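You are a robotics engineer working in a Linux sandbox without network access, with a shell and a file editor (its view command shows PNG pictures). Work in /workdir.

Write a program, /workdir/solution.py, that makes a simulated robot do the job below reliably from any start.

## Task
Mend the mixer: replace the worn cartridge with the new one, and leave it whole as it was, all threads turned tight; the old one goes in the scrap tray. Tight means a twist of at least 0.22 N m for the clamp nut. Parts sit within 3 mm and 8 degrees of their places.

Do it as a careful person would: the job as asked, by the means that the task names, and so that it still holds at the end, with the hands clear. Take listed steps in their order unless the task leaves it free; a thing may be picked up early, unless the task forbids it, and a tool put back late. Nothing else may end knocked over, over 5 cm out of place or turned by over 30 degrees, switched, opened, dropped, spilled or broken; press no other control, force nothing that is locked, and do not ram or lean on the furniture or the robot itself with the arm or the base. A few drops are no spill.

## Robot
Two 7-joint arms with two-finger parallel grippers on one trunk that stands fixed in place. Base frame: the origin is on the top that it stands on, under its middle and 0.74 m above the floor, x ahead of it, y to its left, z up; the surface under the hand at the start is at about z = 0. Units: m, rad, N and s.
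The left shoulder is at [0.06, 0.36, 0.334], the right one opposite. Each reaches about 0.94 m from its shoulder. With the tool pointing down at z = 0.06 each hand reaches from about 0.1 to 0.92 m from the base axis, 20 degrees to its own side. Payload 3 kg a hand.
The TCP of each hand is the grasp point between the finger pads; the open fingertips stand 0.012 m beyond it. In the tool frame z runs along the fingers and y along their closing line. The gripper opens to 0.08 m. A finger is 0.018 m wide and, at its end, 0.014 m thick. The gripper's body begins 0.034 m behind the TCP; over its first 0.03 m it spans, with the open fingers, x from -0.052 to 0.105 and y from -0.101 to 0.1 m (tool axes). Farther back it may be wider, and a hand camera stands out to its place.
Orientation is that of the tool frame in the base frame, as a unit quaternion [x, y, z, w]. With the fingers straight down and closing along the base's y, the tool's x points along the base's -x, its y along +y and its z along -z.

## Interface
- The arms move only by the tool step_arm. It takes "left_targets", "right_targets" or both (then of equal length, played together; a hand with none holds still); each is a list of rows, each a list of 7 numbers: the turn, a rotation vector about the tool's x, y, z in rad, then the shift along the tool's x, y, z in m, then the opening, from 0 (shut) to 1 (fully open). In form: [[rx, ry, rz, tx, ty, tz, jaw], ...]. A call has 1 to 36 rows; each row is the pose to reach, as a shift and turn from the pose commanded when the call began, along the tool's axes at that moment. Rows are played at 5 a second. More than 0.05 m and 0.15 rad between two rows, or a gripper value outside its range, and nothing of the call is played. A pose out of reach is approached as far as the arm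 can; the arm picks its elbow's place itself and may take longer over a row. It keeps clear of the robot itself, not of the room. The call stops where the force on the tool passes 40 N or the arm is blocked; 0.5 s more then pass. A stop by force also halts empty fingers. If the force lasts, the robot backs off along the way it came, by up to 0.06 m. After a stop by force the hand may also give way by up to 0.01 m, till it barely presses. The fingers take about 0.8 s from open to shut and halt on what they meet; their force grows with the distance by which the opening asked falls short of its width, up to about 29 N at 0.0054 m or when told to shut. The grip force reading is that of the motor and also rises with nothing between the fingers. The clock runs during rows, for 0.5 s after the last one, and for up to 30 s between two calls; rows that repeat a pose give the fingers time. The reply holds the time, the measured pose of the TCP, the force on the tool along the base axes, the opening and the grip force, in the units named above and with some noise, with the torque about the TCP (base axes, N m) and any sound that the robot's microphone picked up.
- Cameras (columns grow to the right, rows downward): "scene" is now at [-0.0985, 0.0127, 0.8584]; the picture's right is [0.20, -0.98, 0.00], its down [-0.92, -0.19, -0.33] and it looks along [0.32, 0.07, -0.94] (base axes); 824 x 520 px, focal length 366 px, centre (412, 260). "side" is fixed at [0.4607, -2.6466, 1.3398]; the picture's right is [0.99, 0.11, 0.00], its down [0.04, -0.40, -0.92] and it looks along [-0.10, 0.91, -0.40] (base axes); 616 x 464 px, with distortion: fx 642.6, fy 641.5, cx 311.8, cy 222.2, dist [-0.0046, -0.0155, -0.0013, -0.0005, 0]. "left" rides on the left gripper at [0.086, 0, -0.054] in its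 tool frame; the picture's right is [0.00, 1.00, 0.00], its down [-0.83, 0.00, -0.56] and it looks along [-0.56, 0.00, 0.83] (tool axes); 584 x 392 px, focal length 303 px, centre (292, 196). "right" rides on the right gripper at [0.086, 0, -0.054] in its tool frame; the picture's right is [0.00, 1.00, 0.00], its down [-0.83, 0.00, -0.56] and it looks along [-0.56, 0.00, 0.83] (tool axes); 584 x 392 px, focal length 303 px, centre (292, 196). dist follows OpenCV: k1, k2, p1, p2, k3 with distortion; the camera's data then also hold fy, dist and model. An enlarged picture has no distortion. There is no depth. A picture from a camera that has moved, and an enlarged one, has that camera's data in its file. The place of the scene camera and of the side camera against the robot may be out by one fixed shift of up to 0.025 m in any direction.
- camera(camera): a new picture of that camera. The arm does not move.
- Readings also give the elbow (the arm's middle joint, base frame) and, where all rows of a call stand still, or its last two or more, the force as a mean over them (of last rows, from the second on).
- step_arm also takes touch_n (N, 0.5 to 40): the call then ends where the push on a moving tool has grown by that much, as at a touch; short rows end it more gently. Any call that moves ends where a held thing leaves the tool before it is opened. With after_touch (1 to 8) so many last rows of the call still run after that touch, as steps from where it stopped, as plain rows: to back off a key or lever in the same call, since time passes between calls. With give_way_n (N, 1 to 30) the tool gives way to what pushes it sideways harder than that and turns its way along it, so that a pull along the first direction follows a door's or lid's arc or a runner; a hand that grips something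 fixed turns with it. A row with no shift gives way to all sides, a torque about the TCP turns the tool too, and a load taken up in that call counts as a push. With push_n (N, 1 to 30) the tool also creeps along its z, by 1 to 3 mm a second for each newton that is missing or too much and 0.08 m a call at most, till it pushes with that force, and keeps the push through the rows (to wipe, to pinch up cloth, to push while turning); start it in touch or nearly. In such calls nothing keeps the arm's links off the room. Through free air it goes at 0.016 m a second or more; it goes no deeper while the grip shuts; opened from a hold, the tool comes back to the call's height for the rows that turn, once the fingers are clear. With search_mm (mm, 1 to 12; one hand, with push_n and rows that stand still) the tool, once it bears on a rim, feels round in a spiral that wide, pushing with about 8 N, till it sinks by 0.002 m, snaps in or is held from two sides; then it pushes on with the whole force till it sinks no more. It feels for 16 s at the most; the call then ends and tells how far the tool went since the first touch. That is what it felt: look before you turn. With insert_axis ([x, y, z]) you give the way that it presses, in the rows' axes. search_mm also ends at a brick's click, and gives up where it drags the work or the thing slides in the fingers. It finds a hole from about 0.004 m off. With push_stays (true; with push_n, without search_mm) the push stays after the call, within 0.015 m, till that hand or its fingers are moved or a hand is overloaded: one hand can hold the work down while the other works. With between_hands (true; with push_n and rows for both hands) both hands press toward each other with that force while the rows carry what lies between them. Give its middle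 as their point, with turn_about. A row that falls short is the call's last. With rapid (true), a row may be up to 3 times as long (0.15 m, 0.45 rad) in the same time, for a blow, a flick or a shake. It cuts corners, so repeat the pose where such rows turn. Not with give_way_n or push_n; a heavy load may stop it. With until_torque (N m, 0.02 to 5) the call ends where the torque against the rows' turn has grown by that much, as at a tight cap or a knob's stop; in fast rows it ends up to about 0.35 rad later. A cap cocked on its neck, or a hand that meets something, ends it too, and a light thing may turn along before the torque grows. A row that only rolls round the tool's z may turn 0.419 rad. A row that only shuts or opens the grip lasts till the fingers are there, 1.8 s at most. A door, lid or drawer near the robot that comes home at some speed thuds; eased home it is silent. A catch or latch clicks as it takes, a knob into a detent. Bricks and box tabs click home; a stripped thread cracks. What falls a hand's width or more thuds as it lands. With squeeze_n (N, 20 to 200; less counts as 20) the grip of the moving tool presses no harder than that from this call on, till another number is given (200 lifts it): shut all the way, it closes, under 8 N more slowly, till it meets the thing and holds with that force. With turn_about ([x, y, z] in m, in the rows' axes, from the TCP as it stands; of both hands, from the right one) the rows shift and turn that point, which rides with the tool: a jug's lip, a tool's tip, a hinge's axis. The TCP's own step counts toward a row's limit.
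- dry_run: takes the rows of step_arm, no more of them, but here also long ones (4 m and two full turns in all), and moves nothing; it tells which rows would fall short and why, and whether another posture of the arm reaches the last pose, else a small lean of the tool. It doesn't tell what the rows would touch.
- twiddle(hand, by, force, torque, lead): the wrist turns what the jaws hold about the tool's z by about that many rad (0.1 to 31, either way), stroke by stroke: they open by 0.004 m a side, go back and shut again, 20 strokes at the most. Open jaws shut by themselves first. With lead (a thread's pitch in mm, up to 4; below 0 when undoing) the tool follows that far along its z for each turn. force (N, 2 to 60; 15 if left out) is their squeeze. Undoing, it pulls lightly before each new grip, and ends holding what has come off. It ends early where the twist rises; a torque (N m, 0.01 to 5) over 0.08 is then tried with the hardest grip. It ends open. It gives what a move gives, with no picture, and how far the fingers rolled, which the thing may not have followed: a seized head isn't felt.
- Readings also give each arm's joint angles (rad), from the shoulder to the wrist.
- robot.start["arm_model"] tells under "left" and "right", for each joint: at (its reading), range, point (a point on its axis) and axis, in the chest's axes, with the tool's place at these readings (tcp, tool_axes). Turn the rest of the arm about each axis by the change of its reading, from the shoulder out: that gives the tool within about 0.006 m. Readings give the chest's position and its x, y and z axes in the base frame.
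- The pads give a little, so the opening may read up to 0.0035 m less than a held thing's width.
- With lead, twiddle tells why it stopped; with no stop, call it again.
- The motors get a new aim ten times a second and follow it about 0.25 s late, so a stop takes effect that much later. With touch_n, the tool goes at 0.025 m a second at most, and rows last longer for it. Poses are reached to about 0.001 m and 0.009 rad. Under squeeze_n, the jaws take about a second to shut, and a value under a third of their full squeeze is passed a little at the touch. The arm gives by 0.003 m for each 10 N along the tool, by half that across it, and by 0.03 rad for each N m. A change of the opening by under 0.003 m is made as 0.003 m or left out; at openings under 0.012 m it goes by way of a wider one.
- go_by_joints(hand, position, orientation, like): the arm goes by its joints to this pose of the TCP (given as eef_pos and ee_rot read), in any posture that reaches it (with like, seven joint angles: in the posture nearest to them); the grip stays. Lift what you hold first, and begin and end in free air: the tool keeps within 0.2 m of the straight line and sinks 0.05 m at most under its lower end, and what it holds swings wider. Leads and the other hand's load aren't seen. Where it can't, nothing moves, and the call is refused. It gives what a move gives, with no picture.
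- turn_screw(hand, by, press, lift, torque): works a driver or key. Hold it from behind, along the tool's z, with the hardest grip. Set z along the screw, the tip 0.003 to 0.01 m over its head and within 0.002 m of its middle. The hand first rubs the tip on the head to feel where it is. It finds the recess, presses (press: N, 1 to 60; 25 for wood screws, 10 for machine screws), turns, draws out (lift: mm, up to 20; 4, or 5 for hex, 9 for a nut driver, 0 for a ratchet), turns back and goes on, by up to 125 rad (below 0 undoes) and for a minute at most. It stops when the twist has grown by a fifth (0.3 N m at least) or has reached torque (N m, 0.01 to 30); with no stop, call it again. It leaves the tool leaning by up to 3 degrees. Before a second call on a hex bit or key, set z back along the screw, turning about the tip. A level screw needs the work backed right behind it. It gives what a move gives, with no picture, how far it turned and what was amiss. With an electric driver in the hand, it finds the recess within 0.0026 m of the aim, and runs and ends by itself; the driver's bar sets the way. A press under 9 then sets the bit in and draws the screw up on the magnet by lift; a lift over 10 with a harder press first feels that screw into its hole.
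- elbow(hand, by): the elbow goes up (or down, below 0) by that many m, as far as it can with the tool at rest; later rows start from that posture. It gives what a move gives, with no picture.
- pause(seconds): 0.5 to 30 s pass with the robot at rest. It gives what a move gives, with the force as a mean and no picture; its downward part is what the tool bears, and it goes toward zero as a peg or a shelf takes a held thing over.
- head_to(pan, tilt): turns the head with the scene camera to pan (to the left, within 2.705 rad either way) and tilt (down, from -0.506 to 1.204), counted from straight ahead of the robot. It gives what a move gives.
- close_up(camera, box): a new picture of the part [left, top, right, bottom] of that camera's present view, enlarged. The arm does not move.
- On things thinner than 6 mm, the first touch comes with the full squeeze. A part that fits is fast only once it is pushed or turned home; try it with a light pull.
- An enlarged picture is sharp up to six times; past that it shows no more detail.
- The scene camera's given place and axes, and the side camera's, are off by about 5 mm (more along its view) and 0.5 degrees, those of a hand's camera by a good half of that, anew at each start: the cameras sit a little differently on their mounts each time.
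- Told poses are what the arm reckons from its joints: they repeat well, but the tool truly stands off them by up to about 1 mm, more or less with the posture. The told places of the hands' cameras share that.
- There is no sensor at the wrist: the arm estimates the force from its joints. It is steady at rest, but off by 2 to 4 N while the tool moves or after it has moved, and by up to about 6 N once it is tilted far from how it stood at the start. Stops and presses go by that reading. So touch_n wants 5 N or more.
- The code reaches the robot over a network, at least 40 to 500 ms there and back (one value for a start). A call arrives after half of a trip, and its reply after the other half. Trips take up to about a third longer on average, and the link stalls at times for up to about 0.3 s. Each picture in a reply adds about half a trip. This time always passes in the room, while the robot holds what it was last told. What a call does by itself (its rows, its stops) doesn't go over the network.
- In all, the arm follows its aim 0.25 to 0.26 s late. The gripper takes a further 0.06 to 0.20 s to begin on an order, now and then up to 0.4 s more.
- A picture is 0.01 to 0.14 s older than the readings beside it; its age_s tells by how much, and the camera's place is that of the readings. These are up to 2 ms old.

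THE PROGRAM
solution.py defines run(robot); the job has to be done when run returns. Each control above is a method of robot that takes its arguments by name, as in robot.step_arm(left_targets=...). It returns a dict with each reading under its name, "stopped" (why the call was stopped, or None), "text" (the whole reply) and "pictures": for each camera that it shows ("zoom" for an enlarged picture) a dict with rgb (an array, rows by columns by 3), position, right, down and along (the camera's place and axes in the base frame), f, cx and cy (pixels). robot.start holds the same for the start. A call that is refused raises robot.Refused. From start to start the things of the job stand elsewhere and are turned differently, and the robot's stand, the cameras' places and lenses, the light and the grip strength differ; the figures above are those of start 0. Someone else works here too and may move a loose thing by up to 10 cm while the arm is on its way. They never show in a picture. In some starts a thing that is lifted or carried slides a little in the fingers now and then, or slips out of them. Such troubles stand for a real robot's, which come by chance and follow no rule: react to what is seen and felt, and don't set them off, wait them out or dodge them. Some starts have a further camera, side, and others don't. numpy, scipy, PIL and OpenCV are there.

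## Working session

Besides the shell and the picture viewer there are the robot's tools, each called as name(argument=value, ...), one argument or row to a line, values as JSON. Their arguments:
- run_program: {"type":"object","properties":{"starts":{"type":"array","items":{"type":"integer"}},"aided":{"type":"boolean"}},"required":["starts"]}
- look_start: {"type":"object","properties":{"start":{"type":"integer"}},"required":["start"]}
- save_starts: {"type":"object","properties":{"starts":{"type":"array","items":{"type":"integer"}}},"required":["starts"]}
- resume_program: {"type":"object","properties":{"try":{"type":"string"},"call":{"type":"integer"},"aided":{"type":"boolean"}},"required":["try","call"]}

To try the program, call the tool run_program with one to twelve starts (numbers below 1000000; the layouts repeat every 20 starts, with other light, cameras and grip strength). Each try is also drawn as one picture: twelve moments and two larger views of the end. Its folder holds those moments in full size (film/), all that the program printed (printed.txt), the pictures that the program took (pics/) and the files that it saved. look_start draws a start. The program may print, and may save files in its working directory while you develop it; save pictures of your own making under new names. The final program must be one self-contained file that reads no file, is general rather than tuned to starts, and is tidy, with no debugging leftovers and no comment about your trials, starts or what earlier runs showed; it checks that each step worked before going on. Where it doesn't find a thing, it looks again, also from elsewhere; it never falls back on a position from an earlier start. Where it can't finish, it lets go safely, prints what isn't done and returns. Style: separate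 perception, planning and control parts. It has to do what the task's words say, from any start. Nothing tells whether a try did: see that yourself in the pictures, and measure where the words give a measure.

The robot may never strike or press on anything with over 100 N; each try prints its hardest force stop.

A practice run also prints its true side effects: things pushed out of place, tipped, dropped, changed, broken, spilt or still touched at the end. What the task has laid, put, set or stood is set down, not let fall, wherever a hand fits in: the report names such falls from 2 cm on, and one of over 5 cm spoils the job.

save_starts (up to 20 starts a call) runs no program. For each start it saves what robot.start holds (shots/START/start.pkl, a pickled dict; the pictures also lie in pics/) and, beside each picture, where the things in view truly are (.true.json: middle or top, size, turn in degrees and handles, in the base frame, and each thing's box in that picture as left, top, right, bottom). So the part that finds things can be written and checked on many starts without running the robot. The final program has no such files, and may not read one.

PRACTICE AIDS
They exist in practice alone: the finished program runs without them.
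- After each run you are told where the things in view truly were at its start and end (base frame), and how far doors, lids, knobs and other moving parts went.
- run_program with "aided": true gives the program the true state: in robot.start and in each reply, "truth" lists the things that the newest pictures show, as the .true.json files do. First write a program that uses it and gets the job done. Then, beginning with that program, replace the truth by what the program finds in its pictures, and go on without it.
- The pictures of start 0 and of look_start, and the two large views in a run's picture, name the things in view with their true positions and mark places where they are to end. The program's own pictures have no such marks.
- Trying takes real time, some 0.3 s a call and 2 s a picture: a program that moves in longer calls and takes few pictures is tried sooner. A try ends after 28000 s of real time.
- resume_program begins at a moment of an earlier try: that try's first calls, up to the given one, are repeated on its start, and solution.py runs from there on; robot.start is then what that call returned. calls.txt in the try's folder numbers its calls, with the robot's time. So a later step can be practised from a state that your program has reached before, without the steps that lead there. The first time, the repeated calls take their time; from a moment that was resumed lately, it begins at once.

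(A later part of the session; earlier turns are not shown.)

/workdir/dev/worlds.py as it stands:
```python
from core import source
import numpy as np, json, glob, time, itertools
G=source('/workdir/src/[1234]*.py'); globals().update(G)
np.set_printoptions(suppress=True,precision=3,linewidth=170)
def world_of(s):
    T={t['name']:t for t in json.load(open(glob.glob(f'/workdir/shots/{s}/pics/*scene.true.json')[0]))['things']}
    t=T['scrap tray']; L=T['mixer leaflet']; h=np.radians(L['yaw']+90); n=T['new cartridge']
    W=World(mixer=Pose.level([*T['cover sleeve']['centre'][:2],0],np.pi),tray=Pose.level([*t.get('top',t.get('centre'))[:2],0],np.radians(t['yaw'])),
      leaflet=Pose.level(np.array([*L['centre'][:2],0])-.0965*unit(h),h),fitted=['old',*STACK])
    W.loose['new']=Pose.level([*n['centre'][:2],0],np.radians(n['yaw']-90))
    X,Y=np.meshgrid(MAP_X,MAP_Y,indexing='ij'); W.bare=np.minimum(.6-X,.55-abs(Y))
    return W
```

```bash
cd /workdir; cat src/70_job.py; cat dev/simjob.py
```

```text
# =============================================================================
# Control: the steps of the job
# =============================================================================

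NUT_PITCH = 1.5            # mm
THREAD = 0.004             # how far above its seat the nut rests when it is off its thread
NUT_TORQUE = 0.4           # N m, what the nut is tightened with
TIGHT = 0.3                # N m, with a margin over the 0.22 that count as tight
STROKE = 2.4               # the angle of one stroke on the nut
THREAD_STROKES = 9         # so many run it over the whole thread
PUSH_FITS = ("sleeve", "lever")
TRIES = 10


class Job(Worker):
    """The steps of mending the mixer."""

    def steps(self):
        """(what is to be done, how) in order."""
        yield "find the mixer, the tray and the new cartridge", self.get_bearings
        for name in reversed(STACK):
            yield f"take off the {PARTS[name].title}", partial(self.set_aside, name)
        yield "put the worn cartridge in the scrap tray", self.scrap
        for name in ("new", *STACK):
            yield f"fit the {PARTS[name].title}", partial(self.fit, name)
        yield "see that the worn cartridge is in the tray, and clear the hands", self.finish

    def persist(self, step):
        """Do a step; after a trouble, free the hand and take the step up from where things stand."""
        self.vain_searches = 0
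        for attempt in range(1, TRIES + 1):
            try:
                if attempt > 1:
                    self.recover()
                return step()
            except SETBACKS as trouble:
                if attempt == TRIES:
                    raise
                print(f"trying again: {trouble}")

    def get_bearings(self):
        world, scene = self.world, self.cameras["scene"]
        scene.mount = None
        world.wall = find_wall(scene.view())
        for side in self.arms:
            self.rest(side)
        view = scene.view()
        seen = find_mixer(view)
        mixer = seen or self.search_for_mixer()
        world.mixer = Pose.level(mixer.origin * [1, 1, 0], mixer.heading)
        world.fitted = ["old", *STACK]
        world.leaflet = find_leaflet(view, world.sights("leaflet"))
        self.calibrate(working_side(world))
        if seen is not None:
            scene.mount = Pose((world.mixer.origin - seen.origin) @ view.told.axes, np.eye(3))
        self.locate_tray()
        view = scene.view(world.mixer.origin, 0.6)
        new = best_of(find_anywhere(view, world, "new", world.sights("new")), MAYBE)
        if new is None:
            self.locate("new")
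        else:
            world.loose["new"] = new
            self.doubt("new")

    # --- taking apart --------------------------------------------------------

    def reach_round(self, name, rise=0.0):
        """Bring the working hand's open fingers round a part on the mixer."""
        side = working_side(self.world)
        move = self.go(plan_removals(self.world, side, name, self.arms[side].tool))
        self.arm.close_in(move.tool.shifted(rise * UP))

    def take_off(self, name):
        """Take the topmost part off the mixer."""
        if name == "nut":
            self.reach_round(name, THREAD)
            self.unscrew()
        else:
            self.reach_round(name)
            self.grip(name, self.world.seat(name))
        self.world.fitted.remove(name)
        self.lift_clear()

    def turn_nut(self, angle, torque, afresh=False):
        """One stroke of the hand that is round the nut. Gives the twist that ended it, if any.
        Short strokes about the wrist's middle change the arm's posture least; afresh restores it."""
        arm, part = self.arm, PARTS["nut"]
        arm.set_opening(part.width + 0.012)
        if afresh or arm.is_numb:
            self.unwind(arm)
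            self.reach_round("nut", THREAD)
        place = self.world.seat("nut").origin + (THREAD + part.grip) * UP
        start = Pose(place, tool_axes(bearing(place - SHOULDERS[arm.side]) + angle / 2))
        stances = stances_along([arm.stance, stance_of(arm.side, start)])
        arm.travel([arm.tool] + [tool_at(arm.side, stance) for stance in stances])
        arm.close_in(start, steps=0)
        return arm.twiddle(angle, NUT_PITCH, torque)

    def unscrew(self):
        """Undo the nut until it follows a light pull."""
        arm, part = self.arm, PARTS["nut"]
        for strokes in (THREAD_STROKES, 3, 3, 3):
            for _ in range(strokes):
                self.turn_nut(-STROKE, 2 * NUT_TORQUE)
                if arm.opening < part.width + 0.003:   # a stroke ends shut on a nut that is off
                    break
            self.close_on("nut")
            if self.comes_free(14.0):
                return self.note_held("nut", Pose.level(arm.tool.origin - part.grip * UP))
        raise Trouble("the clamp nut does not come off its thread")

    def note_if_threaded(self):
        """A nut that has dropped back on its thread may have caught in it."""
        world = self.world
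        self.locate("nut")
        nut, resting = world.loose["nut"], world.seat("nut").shifted(THREAD / 2 * UP)
        if np.linalg.norm(nut.origin - resting.origin) < THREAD and nut.tilt < 0.1:
            self.note_fitted("nut")

    def is_set_aside(self, name):
        """Whether a part is off the mixer and out of the tray."""
        self.locate(name)
        middle = self.world.loose[name].outer(PARTS[name].shape.middle)
        return self.world.floor(middle) == 0.0 and middle[2] < 0.05

    def set_aside(self, name):
        takers = [working_side(self.world)]
        if name == "nut" and name not in self.world.fitted:
            self.note_if_threaded()
        if name in self.world.fitted:
            self.take_off(name)
            self.put_on_bench(takers)
        if not self.is_set_aside(name):
            self.pick_up(name, takers)
            self.put_on_bench(takers)
            if not self.is_set_aside(name):
                raise Trouble(f"the {PARTS[name].title} is not on the bench")

    def in_tray(self, name):
        self.locate(name)
        points = self.world.tray.inner(self.world.loose[name].outer(PARTS[name].shape.points))
        return (np.abs(points[:, :2]).max(0) < TRAY.high[:2]).all() and points[:, 2].min() < 0.012

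    def scrap(self):
        """Stand the worn cartridge in the tray, by way of the bench if no hand reaches both."""
        world = self.world
        for _ in range(6):
            if "old" not in world.fitted and self.in_tray("old"):
                return
            self.locate_tray()
            takers = tray_takers(world)
            if "old" in world.fitted:
                self.take_off("old")
            else:
                self.pick_up("old", takers)
            if self.arm.side in takers:
                self.put_in_tray()
            else:
                self.put_on_bench(takers)
        raise Trouble("the worn cartridge does not get into the tray")

    # --- putting together ----------------------------------------------------

    def fit(self, name):
        """Take a part, standing it up or handing it over first if need be, and fit it."""
        world, side = self.world, working_side(self.world)
        if name in world.fitted:
            self.take_off(name)
            self.put_on_bench([side])
        for _ in range(6):
            self.pick_up(name, [side], to_fit=True)
            if self.arm.side == side and plan_fittings(world, side, name, self.held):
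                self.insert(name)
                return self.check_seated(name)
            self.put_on_bench([side])
        raise Trouble(f"there is no hold on the {PARTS[name].title} with which to fit it")

    def foot_height(self):
        """How far the held part is above its seat."""
        return (self.arm.tool @ self.held).origin[2] - PARTS[self.load].seat

    def insert(self, name):
        world, arm, part = self.world, self.arm, PARTS[name]
        moves = rank_at_mixer(world, name, plan_fittings(world, arm.side, name, self.held), arm.tool)
        above = (world.summit + 0.015 - part.seat) * UP
        move = self.go((replace(move, tool=move.tool.shifted(above)) for move in moves), back=0.0)
        if arm.is_numb:
            self.unwind(arm)
            self.go([move], back=0.0)
        self.check_hold()
        if not is_good_hold(name, self.held):
            raise Trouble(f"the {part.title} has shifted in the fingers")
        seated = min((move.tool for move in plan_fittings(world, arm.side, name, self.held) or [move]),
                     key=lambda tool: np.linalg.norm(turn_between(tool.axes, arm.tool.axes)))
        arm.sounds = ""
        self.slide_on(name, seated)
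        if name in PUSH_FITS:
            self.press_home()
        self.let_go()
        if name in PUSH_FITS and not arm.heard_it_latch:
            raise Trouble(f"the {part.title} has come loose again")
        if name == "nut":
            self.screw_down()

    def slide_on(self, name, seated):
        """Lower the part over the mixer until it bears on its seat, its catch or its thread."""
        arm, part = self.arm, PARTS[name]
        slack = {"nut": 0.0065, "sleeve": 0.006, "lever": 0.005}.get(name, 0.0025)
        for rise in (0.008, 0.005, 0.002):
            if arm.feel_to(seated.shifted((part.entry - part.seat + rise) * UP), 10.0, 0.004):
                break
        for _ in range(4):
            arm.feel_to(arm.tool.shifted(-(self.foot_height() + 0.004) * UP))
            if self.foot_height() > slack:
                self.check_hold()
            if self.foot_height() <= slack:
                return
            if name == "new" and self.foot_height() < 0.008:
                arm.press_and_twist(6.0, 0.16)
            else:
                arm.press(9.0, search_mm=4)
        raise Trouble(f"the {part.title} does not go on")

    def press_home(self):
        """Push the held part straight down, ever harder, until it snaps."""
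        arm = self.arm
        for force in (17, 24, 30):
            if not arm.heard_it_latch:
                arm.press(force, give_way_n=2)
        if not arm.heard_it_latch:
            arm.press_on(0.002)
        if not arm.heard_it_latch:
            raise Trouble(f"the {PARTS[self.load].title} does not snap home")

    def screw_down(self):
        """Turn the nut, which rests on its thread, until two strokes running end tight."""
        arm, tight = self.arm, 0
        self.note_fitted("nut")
        self.reach_round("nut", THREAD)
        for _ in range(2 * THREAD_STROKES):
            tight = tight + 1 if self.turn_nut(STROKE, NUT_TORQUE, afresh=tight > 0) >= TIGHT else 0
            if tight == 2:
                arm.set_opening(finger_room("nut")[0])
                return arm.move_to(backed(arm.tool, HOVER), 0.015)
        raise Trouble("the clamp nut does not get tight")

    def check_seated(self, name):
        seat = self.world.seat(name)
        sighting = measure_on_mixer(self.view_of(name, seat, 0.02), name, seat, self.screens(name))
        if sighting.merit < MAYBE or not close_to(sighting.pose, seat, 0.003, 0.1):
            raise Trouble(f"the {PARTS[name].title} is not on its seat")
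        self.note_fitted(name)

    def note_fitted(self, name):
        self.world.loose.pop(name, None)
        self.leads.pop(name, None)
        if name not in self.world.fitted:
            self.world.fitted.append(name)

    def finish(self):
        world = self.world
        tray = world.tray
        self.locate_tray()
        if np.linalg.norm(world.tray.origin - tray.origin) > 0.015:
            self.doubt("old", world.tray.origin)
        self.scrap()
        for side in self.arms:
            self.rest(side)


def run(robot):
    job = Job(robot)
    steps = list(job.steps())
    for index, (_, step) in enumerate(steps):
        try:
            job.persist(step)
        except SETBACKS as trouble:
            with suppress(*SETBACKS):
                job.recover()
            job.give_up()
            print(f"Stopped: {trouble}. Not done:", "; ".join(what for what, _ in steps[index:]))
            return
    print("The mixer is whole again, and the worn cartridge is in the scrap tray.")
# dev: the real Job with kinematic arms and perfect sight (planning only)
import sys,os,glob,pickle,json,numpy as np,time
sys.path.insert(0,'/workdir/dev')
from core import source
G=source(os.environ.get('SRC','/workdir/src')+'/*.py'); globals().update({k:v for k,v in G.items() if not k.startswith('__')})
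import worlds
np.set_printoptions(suppress=True,precision=3,linewidth=170)
def P(p): return Pose(p.origin,p.axes)
class FakeArm(Arm):
    is_numb=False; heard_it_latch=True
    def __init__(s,side): s.side=side; s.tool=rest_move(side).tool; s.opening=.08; s.jaw=1; s.sounds=''
    @property
    def stance(s): return stance_of(s.side,s.tool)
    def can_follow(s,poses): return True
    def follow(s,poses,touch=None): s.tool=poses[-1]; return False
    def straighten(s):
        d,a,h=s.stance[:3]; s.tool=tool_at(s.side,[np.clip(d,.36,.5),a,h,0,0,0])
    def pause(s,t): pass
class Sim(Job):
    def __init__(s,W,rng):
        s.world=W; s.arms={k:FakeArm(k) for k in SHOULDERS}; s.arm=s.arms['right']; s.load=s.held=None; s.leads={}; s.barred=[]; s.vain_searches=0; s.log=[]; s.rng=rng
    def view(s,*a): return None
    def ready_camera(s,side): return False
    def survey(s):
        for k in s.arms: s.rest(k)
    def locate_tray(s): s.survey()
    def locate(s,name):
        if name in s.leads: s.world.strangers.clear(); del s.leads[name]
    def is_holding(s): return s.load is not None
    def check_hold(s): pass
    def close_on(s,name): pass
    def unscrew(s): s.note_held('nut',Pose.level(s.arm.tool.origin-PARTS['nut'].grip*UP))
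    def screw_down(s): s.note_fitted('nut'); s.reach_round('nut',THREAD); s.arm.move_to(backed(s.arm.tool,HOVER))
    def slide_on(s,name,seated): s.arm.tool=seated
    def check_seated(s,name): s.note_fitted(name)
    def note_held(s,name,pose):
        super().note_held(name,pose); s.log.append(f"{s.arm.side[0]}^{name}"+(f"/{np.degrees(lean_of(s.held)):.0f}" if abs(lean_of(s.held))>.03 else ''))
    def draw_out(s,name):
        mv=s.go(plan_drags(s.world,name)); s.world.loose[name]=s.world.loose[name].shifted(mv.shift); s.arm.tool=backed(mv.tool.shifted(mv.shift),HOVER); s.log.append('DRAG '+name)
    def confirm(s,name):
        pose=s.world.loose[name]; part=PARTS[name]; mid=pose.outer(part.shape.middle[2]*UP); fl=s.world.floor(mid)
        q=round(pose.tilt/(np.pi/2)); z=pose.axes[:,2]; ax=np.cross(UP,z); ax/=np.linalg.norm(ax)+1e-12
        pose=pose.turned((q*np.pi/2-pose.tilt)*ax,mid); pose=pose.shifted([*s.rng.normal(0,.001,2),fl-part.lowest(pose)])
        s.world.loose[name]=pose; s.leads.pop(name,None); s.log.append(f"v({mid[0]:.2f},{mid[1]:.2f})"+'_'*q)
G.update(find_again=lambda v,n,p,s:p,is_bare=lambda *a:True,print=lambda *a:_cur[0].log.append('!'+a[0][14:50]))
_cur=[None]; G['find_tray']=lambda v,o:_cur[0].world.tray
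def bare_map(W):
    X,Y=np.meshgrid(MAP_X,MAP_Y,indexing='ij'); pts=lattice(MAP_X,MAP_Y,[0.005])
    ok=(X>-.08)&(X<W.mixer.origin[0]+.483)&(abs(Y-W.mixer.origin[1]*.5)<.55)
    for sg in (1,-1):   # what the arms hide from the head
        ok&=~((np.hypot(X-.06,Y-sg*.36)<.09)|((sg*Y>.37)&(X<.17+.75*(sg*Y-.37))))
    ok&=~((X<.08)&(abs(Y)<.04)); L=W.leaflet.inner(pts).reshape(*X.shape,3); ok&=~((L[...,0]>0)&(abs(L[...,1])<.21+.4*L[...,0]))
    return MAP_CELL*ndimage.distance_transform_edt(ok)
def layout(k):
    rng=np.random.default_rng(k)
    if k<1000:
        w=worlds.world_of(k%20); j=lambda p,d,a:Pose.level(p.origin+[*rng.normal(0,d,2),0],p.heading+rng.normal(0,a))
        W=World(mixer=j(w.mixer,.0005,.002),tray=j(w.tray,.003,.02),leaflet=j(w.leaflet,.005,.015),fitted=['old',*STACK]); W.loose['new']=j(w.loose['new'],.001,.01)
    else:
        while True:
            m=np.array([rng.choice([.182,.232,.282],p=[.25,.25,.5]),rng.choice([-.05,0,.05,.1,.15]),0]); h=rng.uniform(-.35,.35)
            W=World(mixer=Pose.level(m,np.pi),fitted=['old',*STACK],leaflet=Pose.level(m+[rng.uniform(.11,.265),rng.uniform(-.15,.11),0],h))
            W.tray=Pose.level(m+rng.uniform(.16,.3)*unit(rng.uniform(-2.3,-1.0)),rng.uniform(-.6,.6))
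            n=Pose.level(m+rng.uniform(.08,.22)*unit(rng.uniform(-np.pi,np.pi)),rng.uniform(-np.pi,np.pi)); W.loose['new']=n
            low=lambda sh,p:p.outer(sh.points)
            if gaps([(PLATE_BULK,W.mixer),(WHOLE_MIXER,W.mixer),(TRAY,W.tray),*W.solids],low(PARTS['new'].shape,n),.05).min()<.02: continue
            if gaps([(PLATE_BULK,W.mixer),*W.solids],low(TRAY,W.tray),.05).min()<.015 or gaps(W.solids,low(WHOLE_MIXER,W.mixer),.05).min()<.015: continue
            if gaps(TRUNK,low(PARTS['new'].shape,n),.05).min()<.04 or min(n.origin[0],W.tray.origin[0])<.07: continue
            break
    W.wall=Pose.level([W.mixer.origin[0]+.483,0,0]); W.bare=bare_map(W); return W,rng
def simulate(k,W=None):
    W,rng=layout(k) if W is None else (W,np.random.default_rng(k)); J=Sim(W,rng); _cur[0]=J; G['TRIES']=3; t=time.process_time()
    head=f"{k} m{W.mixer.origin[:2]} n{W.loose['new'].origin[:2]} t{W.tray.origin[:2]} l{W.leaflet.origin[:2]}" if 'new' in W.loose else str(k)
    try:
        for what,step in list(J.steps())[1:]: J.persist(step)
        r='ok'
    except Trouble as e: r=f'FAIL {what}: {e}'
    return dict(k=k,head=head,r=r,grips=sum('^' in x for x in J.log),log=J.log,cpu=time.process_time()-t)
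if __name__=='__main__':
    from multiprocessing import Pool
    ks=list(eval(sys.argv[1])); out=[]
    for o in Pool(2).imap_unordered(simulate,ks):
        out.append(o)
        if o['r']!='ok' or o['grips']>int(os.environ.get('G',11)): print(o['head'],o['r'],o['grips'],' '.join(o['log'])[:int(os.environ.get('W',420))],flush=True)
    print(len(out),'ok',sum(o['r']=='ok' for o in out),'grips',np.bincount([o['grips'] for o in out])[10:],'cpu',round(np.mean([o['cpu'] for o in out])))
```

```bash
cd /workdir; cat src/60_hands.py
```

```text
# =============================================================================
# Control: looking, taking, carrying and setting down
# =============================================================================

FIRM_PULL = 35.0    # N, more than any push fit holds
FAR_OUT = 0.62      # from its shoulder, where a hand may be under the other arm
ABOVE_MIXER = 0.2   # the height at which a hand and its load pass over the mixer
ABOVE_ALL = 0.33    # and over everything
SEARCHES = 3        # how often the whole bench is searched in vain for the sake of one step


class Worker:
    """The robot at the bench: its arms, its cameras and what it knows."""

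    def __init__(self, robot):
        self.world = World()
        self.arms = {side: Arm(robot, side) for side in SHOULDERS}
        self.cameras = {side: Camera(robot, side, lambda arm=arm: arm.tool)
                        for side, arm in self.arms.items()}
        self.cameras["scene"] = Camera(robot, "scene")
        self.arm = self.arms["right"]   # the one at work; the other rests
        self.load = self.held = None    # the part in its hand, and its pose in the tool frame
        self.leads = {}                 # where to begin looking for parts whose pose is not sure
        self.barred = []                # moves on the way to which an arm was stopped
        self.vain_searches = 0          # whole searches in this step that brought no sure sighting

    # --- getting about -------------------------------------------------------

    def go(self, moves, back=HOVER):
        """Bring a hand to the first of these moves that it can get to, stopping short by back."""
        failed = list(self.barred)
        for move in moves:
            if len(failed) > 40:
                break
            if not any(move.is_like(other) for other in failed):
                self.take_turn(move.side)
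                try:
                    if self.arrive(move, back):
                        return move
                except Stopped:
                    self.barred.append(move)
                    raise
                failed.append(move)
        self.barred.clear()
        raise Unreachable("no hand gets there")

    def arrive(self, move, back):
        """Travel there. A hand comes anew from above if it finds no way from far out, or if it is
        empty and its arm has got numb on the way."""
        arrived = self.travel(move, back)
        if (self.arm.is_numb and not self.load) if arrived else self.arm.stance[0] > FAR_OUT:
            self.unwind(self.arm)
            return self.travel(move, back)
        return arrived

    def travel(self, move, back=0.0):
        arm, hover = self.arms[move.side], backed(move.tool, back)
        points = hand_cloud(move.opening)
        if self.load:
            points = np.vstack([points, self.held.outer(PARTS[self.load].shape.points[::3])])
        routes = ([arm.line_to(hover)] if close_to(arm.tool, hover, 0.02, 0.2) else
                  plan_routes(self.world.obstacles(), move.side, arm.stance, hover, points))
        work = [backed(move.tool, back / 2), move.tool]
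        if move.shift is not None:
            work += [move.tool.shifted(share * move.shift) for share in (0.5, 1.0)]
        for route in routes:
            if arm.can_follow(route + work):
                arm.travel(route, None if self.load else move.opening)
                return True
        return False

    def rest(self, side):
        arm, move = self.arms[side], rest_move(side)
        if not close_to(arm.tool, move.tool, 0.02, 0.2) and not self.travel(move):
            self.unwind(arm)
            if not self.travel(move):
                raise Trouble(f"the {side} hand does not get clear")

    def unwind(self, arm):
        """Lift a hand well over everything and straighten its arm. Under the other arm it only gets
        part of the way up before it has to draw back."""
        try:
            arm.rise_to(ABOVE_ALL)
        except Stopped:
            if arm.tool.origin[2] < ABOVE_MIXER:
                raise
            arm.draw_back()
            arm.rise_to(ABOVE_ALL)
        with suppress(Stopped):
            arm.straighten()

    def take_turn(self, side):
        """Let this arm work, with the other out of its way."""
        if self.arm.side != side:
            self.rest(self.arm.side)
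            self.arm = self.arms[side]

    def look_from(self, sides, target, unlike=(), rise=HOVER + 0.01):
        now = {side: arm.tool for side, arm in self.arms.items()}
        return self.go(plan_looks(self.world, sides, target, now, unlike, rise), back=0.0)

    # --- looking -------------------------------------------------------------

    def view(self, point=None, size=0.0):
        return self.cameras[self.arm.side].view(point, size)

    def view_of(self, name, pose, margin=0.03):
        shape = PARTS[name].shape
        return self.view(pose.outer(shape.middle), np.max(shape.high - shape.low) + 2 * margin)

    def screens(self, *but):
        """What may stand between the working hand's camera and a thing."""
        hand = [(fingers(round(self.arm.opening + 0.0005 * bool(self.load), 3)), self.arm.tool)]
        if self.load and self.load not in but:
            hand.append((PARTS[self.load].shape, self.arm.tool @ self.held))
        return self.world.sights(*but) + hand

    def calibrate(self, side):
        """Find how a hand's camera sits, from views of the mixer. The working hand's views also
        tell exactly where the mixer stands."""
        world, camera, tools, views = self.world, self.cameras[side], [], []
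        leading = side == working_side(world)
        camera.mount = None
        for _ in range(3):
            target = world.mixer.shifted(0.05 * UP).origin
            tools.append(self.look_from([side], target, tools, rise=0.16).tool)
            views.append(self.view(target, 0.22))
            if leading and len(views) == 1:
                mixer = best_of(search(views[0], WHOLE_MIXER, [world.mixer], 0.04,
                                       LEVEL * [1, 1, 8, 1, 1, 1], step=0.004, swing=0.1), MAYBE)
                if mixer is None:
                    raise Trouble("the hand camera does not show the mixer")
                world.mixer = Pose.level(mixer.origin * [1, 1, 0], mixer.heading)
        doubt = (0.005, 0.005, 0.03) if leading else (0.001, 0.001, 0.003)
        mount, mixer, support = fit_mount(views, world, doubt)
        if support < (0.55 if leading else SURE):
            raise Trouble(f"the {side} hand's views of the mixer do not agree")
        camera.mount = mount
        if leading:
            world.mixer = mixer

    def ready_camera(self, side):
        """Calibrate this hand's camera before its first use. Tells whether the hand had to move."""
        needed = self.cameras[side].mount is None
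        if needed:
            self.calibrate(side)
        return needed

    def survey(self):
        """Look over the bench from the head with both arms at rest; find the tray again."""
        for side in self.arms:
            self.rest(side)
        world, scene = self.world, self.cameras["scene"]
        view = scene.view()
        world.leaflet = find_leaflet(view, world.sights("leaflet")) or world.leaflet
        world.tray = find_tray(view, world.sights("tray", "leaflet")) or world.tray
        world.bench, world.bare = bench_maps(view, world)
        return view

    def views_all_round(self):
        """Views of the bench from the hands, all round the mixer."""
        for angle in headings(6):
            with suppress(Trouble):
                self.look_with_any(self.world.mixer.origin + 0.16 * unit(angle), rise=0.24)
                yield self.view()

    def wide_views(self, lead):
        """Views of the bench for as long as they are wanted: over the lead, from the head, and
        from all round the mixer."""
        if lead is not None:
            self.look_with_any(lead * [1, 1, 0], rise=0.24)
            yield self.view()
        whole = self.survey()
        yield self.cameras["scene"].view(self.world.mixer.origin, 0.5)
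        yield whole
        yield from self.views_all_round()

    def search_for_mixer(self):
        """The pose of the whole mixer, as a hand sees it from high over the bench."""
        for side, distance in product(self.arms, (0.2, 0.35)):
            with suppress(Unreachable):
                self.look_from([side], distance * unit(0.0), rise=ABOVE_ALL)
                mixer = find_mixer(self.view())
                if mixer is not None:
                    return mixer
        raise Trouble("the mixer is not to be seen")

    def locate_tray(self):
        """Find the tray anew, from the head or else from the hands."""
        for view in chain([self.survey()], self.views_all_round()):
            tray = find_tray(view, self.world.sights("tray", "leaflet"))
            if tray is not None:
                self.world.tray = tray
                return
        raise Trouble("the scrap tray is not to be seen")

    def look_with_any(self, target, unlike=(), rise=HOVER + 0.01):
        """Bring a hand with a calibrated camera over a point."""
        while self.ready_camera(self.look_from(ranked_sides(self.world), target, unlike, rise).side):
            pass

    def inspect(self, name, spot):
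        """Look at a spot closely, from as many sides as it takes. Gives the merit of the best
        sighting of the part there, and its pose."""
        world, tools, views, poses = self.world, [], [], []
        aloft = world.is_aloft(spot)
        target = spot * [1, 1, 0] + (world.summit if aloft else PARTS[name].shape.middle[2]) * UP
        for count in range(1, 5):
            self.look_with_any(target, tools, HOVER + (0.03 if aloft else 0.015))
            tools.append(self.arm.tool)
            views.append(self.view(target, 0.17 if name == "lever" else 0.13))
            merit, poses = examine(views, world, name, target, poses[-1:])
            pose = replace(poses[-1], origin=np.mean([pose.origin for pose in poses], 0))
            if merit < MAYBE:
                break
            target, margin = pose.outer(PARTS[name].shape.middle), np.inf
            if name == "new" and pose.tilt < 0.6:
                angle, margin = turn_to_tab(views, poses, world.sights("leaflet", name))
                pose = pose.turned(angle * pose.axes[:, 2])
            plain = pose.tilt < 0.03 and not aloft and name != "new"
            if merit >= SURE and (plain or count > 1) and margin > 6:
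                break
        return merit, pose

    def suspects(self, name, lead):
        """Spots where a part seems to be, from ever more views of the bench."""
        spots = []
        for view in self.wide_views(lead):
            for sighting in find_anywhere(view, self.world, name, self.screens(name))[:3]:
                spot = sighting.pose.outer(PARTS[name].shape.middle)
                if sighting.merit >= MAYBE and all(np.linalg.norm(spot - old) > 0.015 for old in spots):
                    spots.append(spot)
                    yield spot

    def search_for(self, name, lead, best):
        """The first sure sighting of a part as (merit, pose); else the best, this one included."""
        for spot in self.suspects(name, lead):
            with suppress(Trouble):
                best = max(best, self.inspect(name, spot), key=lambda found: found[0])
            if best[0] >= SURE:
                return best
        self.vain_searches += 1
        return best

    def locate(self, name):
        """Make sure of where a loose part is, searching for it if need be. A weak sighting will
        only do when a whole search brings no better one."""
        world = self.world
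        if name in world.loose and name not in self.leads:
            return
        lead, known = self.leads.get(name), world.loose.pop(name, None)
        if lead is not None:
            world.strangers.append(lead * [1, 1, 0])
        world.strangers.append(world.mixer.origin + (world.summit - 0.02) * UP)
        merit, pose = (0.0, None) if known is None else self.inspect(name, lead)
        if merit < SURE and self.vain_searches < SEARCHES:
            merit, pose = self.search_for(name, lead, (merit, pose))
        if merit < MAYBE:
            raise Trouble(f"the {PARTS[name].title} is nowhere to be seen")
        world.strangers.clear()
        world.loose[name] = pose
        self.leads.pop(name, None)

    def doubt(self, name, place=None):
        """Note that a part has to be looked for, from this place on or from where it last was."""
        if place is None:
            place = self.world.loose[name].outer(PARTS[name].shape.middle)
        self.leads[name] = np.array(place, float)

    def is_holding(self):
        return self.load is not None and self.arm.opening > PARTS[self.load].width - 0.01

    def check_hold(self):
        """See how the part sits in the hand now."""
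        name, arm = self.load, self.arm
        if not self.is_holding():
            raise Slipped(f"the {PARTS[name].title} is not in the hand")
        held = find_in_hand(self.view_of(name, arm.tool @ self.held, 0.018), name, arm.tool,
                            self.held, self.screens(name))
        self.held = self.held if held is None else held

    # --- taking and setting down ---------------------------------------------

    def close_on(self, name):
        self.arm.set_opening(0.0)
        if abs(self.arm.opening - PARTS[name].width) > 0.005:
            raise Trouble(f"the fingers did not close on the {PARTS[name].title}")

    def grip(self, name, pose):
        self.close_on(name)
        self.note_held(name, pose)

    def note_held(self, name, pose):
        held = self.arm.tool.inverse() @ pose
        self.load = name
        self.held = held.shifted([0.0, -held.outer(PARTS[name].waists[0] * UP)[1], 0.0])
        self.world.loose.pop(name, None)

    def comes_free(self, force, way=UP):
        """Whether what is in the fingers follows them under a pull of no more than this."""
        return not self.arm.feel_to(self.arm.tool.shifted(0.014 * way), force, 0.001)

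    def lift_clear(self, way=UP):
        """Draw the held part this way until it is free of the mixer or off the bench."""
        part, arm = PARTS[self.load], self.arm
        if not self.comes_free(FIRM_PULL, way):
            self.let_go()
            raise Trouble(f"the {part.title} does not come free")
        pose = arm.tool @ self.held
        clear = self.world.summit + 0.015 if self.world.is_aloft(pose.origin) else HOVER
        rise = clear - part.lowest(pose)
        arm.move_to(arm.tool.shifted(max(rise, 0.001) * way), 0.012)
        self.check_hold()

    def draw_out(self, name):
        """Slide a part that no hand can take to where there is more room round it."""
        middle = self.world.loose[name].outer(PARTS[name].shape.middle)
        self.doubt(name)
        move = self.go(plan_drags(self.world, name))
        arm = self.arm
        arm.close_in(backed(move.tool, 0.006), steps=1)
        arm.feel_to(arm.tool.shifted(-0.014 * UP))
        self.doubt(name, middle + 0.8 * move.shift)
        arm.follow([pose.shifted(-0.002 * UP)   # the arm's give makes that a light pressure
                    for pose in arm.line_to(arm.tool.shifted(move.shift), 0.003)], touch=20.0)
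        arm.move_to(backed(arm.tool, HOVER), 0.015)

    def make_room(self, name):
        """Draw a part that no hand can take into the open, or else take a neighbour away from it."""
        world, takers = self.world, [working_side(self.world)]
        with suppress(Unreachable):
            return self.draw_out(name)
        for other in neighbours(world, name):
            place = world.loose[other].origin * [1, 1, 0]
            with suppress(Unreachable):
                self.try_to_take(other, takers)
            if self.load:
                world.strangers.append(place)
                return self.put_on_bench(takers)
        raise Trouble(f"no hand gets at the {PARTS[name].title}")

    def try_to_take(self, name, takers, to_fit=False):
        """Go to a loose part and lift it, if it is still where it was."""
        pose = self.world.loose[name]
        move = self.go(plan_grasps(self.world, name, takers, to_fit))
        if self.ready_camera(move.side):
            move = self.go([move])
        seen = find_again(self.view_of(name, pose), name, pose, self.screens(name))
        self.doubt(name)
        if seen is not None and close_to(seen, pose, 0.012, 0.25):
            try:
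                self.arm.close_in(seen @ pose.inverse() @ move.tool)
                self.grip(name, seen)
            except Trouble:
                self.barred.append(move)
                for other in neighbours(self.world, name):
                    self.doubt(other)
                raise
            self.lift_clear(UP if self.world.is_aloft(seen.origin) else -move.tool.axes[:, 2])

    def pick_up(self, name, takers, to_fit=False):
        for _ in range(7):
            self.locate(name)
            for other in neighbours(self.world, name):
                self.locate(other)
            try:
                self.try_to_take(name, takers, to_fit)
            except Unreachable:
                self.make_room(name)
            if self.load:
                return
        raise Trouble(f"there is no getting hold of the {PARTS[name].title}")

    def put_down(self, spots, is_ready):
        """Set the held part on one of the spots that spots() gives. is_ready(view, place) looks at
        the place from above, and notes what it sees."""
        name, arm = self.load, self.arm
        for count in range(6):
            lean = lean_of(self.held)
            move = self.go(plan_puts(self.world, arm.side, name, self.held, spots(), arm.tool))
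            self.check_hold()
            swung = count < 2 and abs(wrap(lean_of(self.held) - lean)) > 0.12
            place = (move.tool @ self.held).outer(PARTS[name].shape.middle[2] * UP)
            if not swung and is_ready(self.view(), place * [1, 1, 0]):
                break
        else:
            raise Trouble(f"there is no free place for the {PARTS[name].title}")
        floor = self.world.floor(place)
        tool = move.tool.shifted((floor - PARTS[name].lowest(move.tool @ self.held)) * UP)
        if arm.feel_to(backed(tool, 0.02), 12.0, 0.005):
            self.world.strangers.append(place * [1, 1, 0])
            raise Trouble(f"something is in the way of the {PARTS[name].title}")
        arm.feel_to(tool.shifted(-0.004 * UP))
        self.let_go()

    def let_go(self):
        """Open the fingers, a crack at first so that the part settles between them, and back off."""
        name, arm = self.load, self.arm
        pose = arm.tool @ self.held
        self.load = None
        self.world.loose[name] = pose
        self.doubt(name)
        if pose.tilt > 0.1:
            arm.set_opening(PARTS[name].width + 0.005, wait=4)
        arm.set_opening(finger_room(name)[0])
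        arm.move_to(backed(arm.tool, HOVER), 0.015)

    def confirm(self, name):
        """See whether a part that was let go stands where it was left. For the new cartridge that
        is not enough, since it takes several views to tell where its tab is."""
        pose = self.world.loose[name]
        if pose.tilt < 0.1 and name != "new":
            upright = Pose.level([*pose.origin[:2], self.world.floor(pose.origin)], pose.heading)
            seen = find_again(self.view_of(name, upright), name, upright, self.screens(name))
            if seen is not None:
                self.world.loose[name] = seen
                del self.leads[name]

    def put_on_bench(self, takers):
        """Set the held part down, as near upright as can be, for the first of these hands."""
        name, world = self.load, self.world

        def is_free(view, place):
            screens = self.screens("tray", "leaflet", *world.loose)
            if is_bare(view, place, PARTS[name].radius + 0.012, screens):
                return True
            world.strangers.append(place)
            return False

        self.put_down(partial(bench_spots, world, name, {self.arm.side, *takers[:1]}), is_free)
        self.confirm(name)

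    def put_in_tray(self):
        name, world = self.load, self.world

        def has_stayed(view, _):
            tray = find_tray(view, self.screens("tray"))
            if tray is None:
                raise Trouble("the tray is not where it was")
            stayed = np.linalg.norm(tray.origin - world.tray.origin) < 0.008
            world.tray = tray
            return stayed

        self.put_down(partial(tray_spots, world), has_stayed)
        self.confirm(name)

    def recover(self):
        """After a trouble, get the hand free: set down what it still holds, or note where that
        may have fallen."""
        arm = self.arm
        if self.load:
            arm.pause(1.5)
        if self.is_holding():
            self.lift_clear()
            return self.put_on_bench([working_side(self.world)])
        if self.load:
            self.doubt(self.load, arm.tool.origin)
            self.load = None
        arm.set_opening(max(arm.opening, 0.02) + 0.016 if arm.opening > 0.01 else 0.0)
        if arm.tool.origin[2] < 0.15:
            arm.move_to(backed(arm.tool, HOVER), 0.015)

    def give_up(self):
        """Set down whatever is still held, right where the hand is, and get the hand clear."""
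        arm = self.arm
        with suppress(Trouble):
            if self.is_holding():
                arm.feel_to(arm.tool.shifted(-arm.tool.origin[2] * UP), stride=0.004)
                self.let_go()
        with suppress(Trouble):
            self.rest(arm.side)
```

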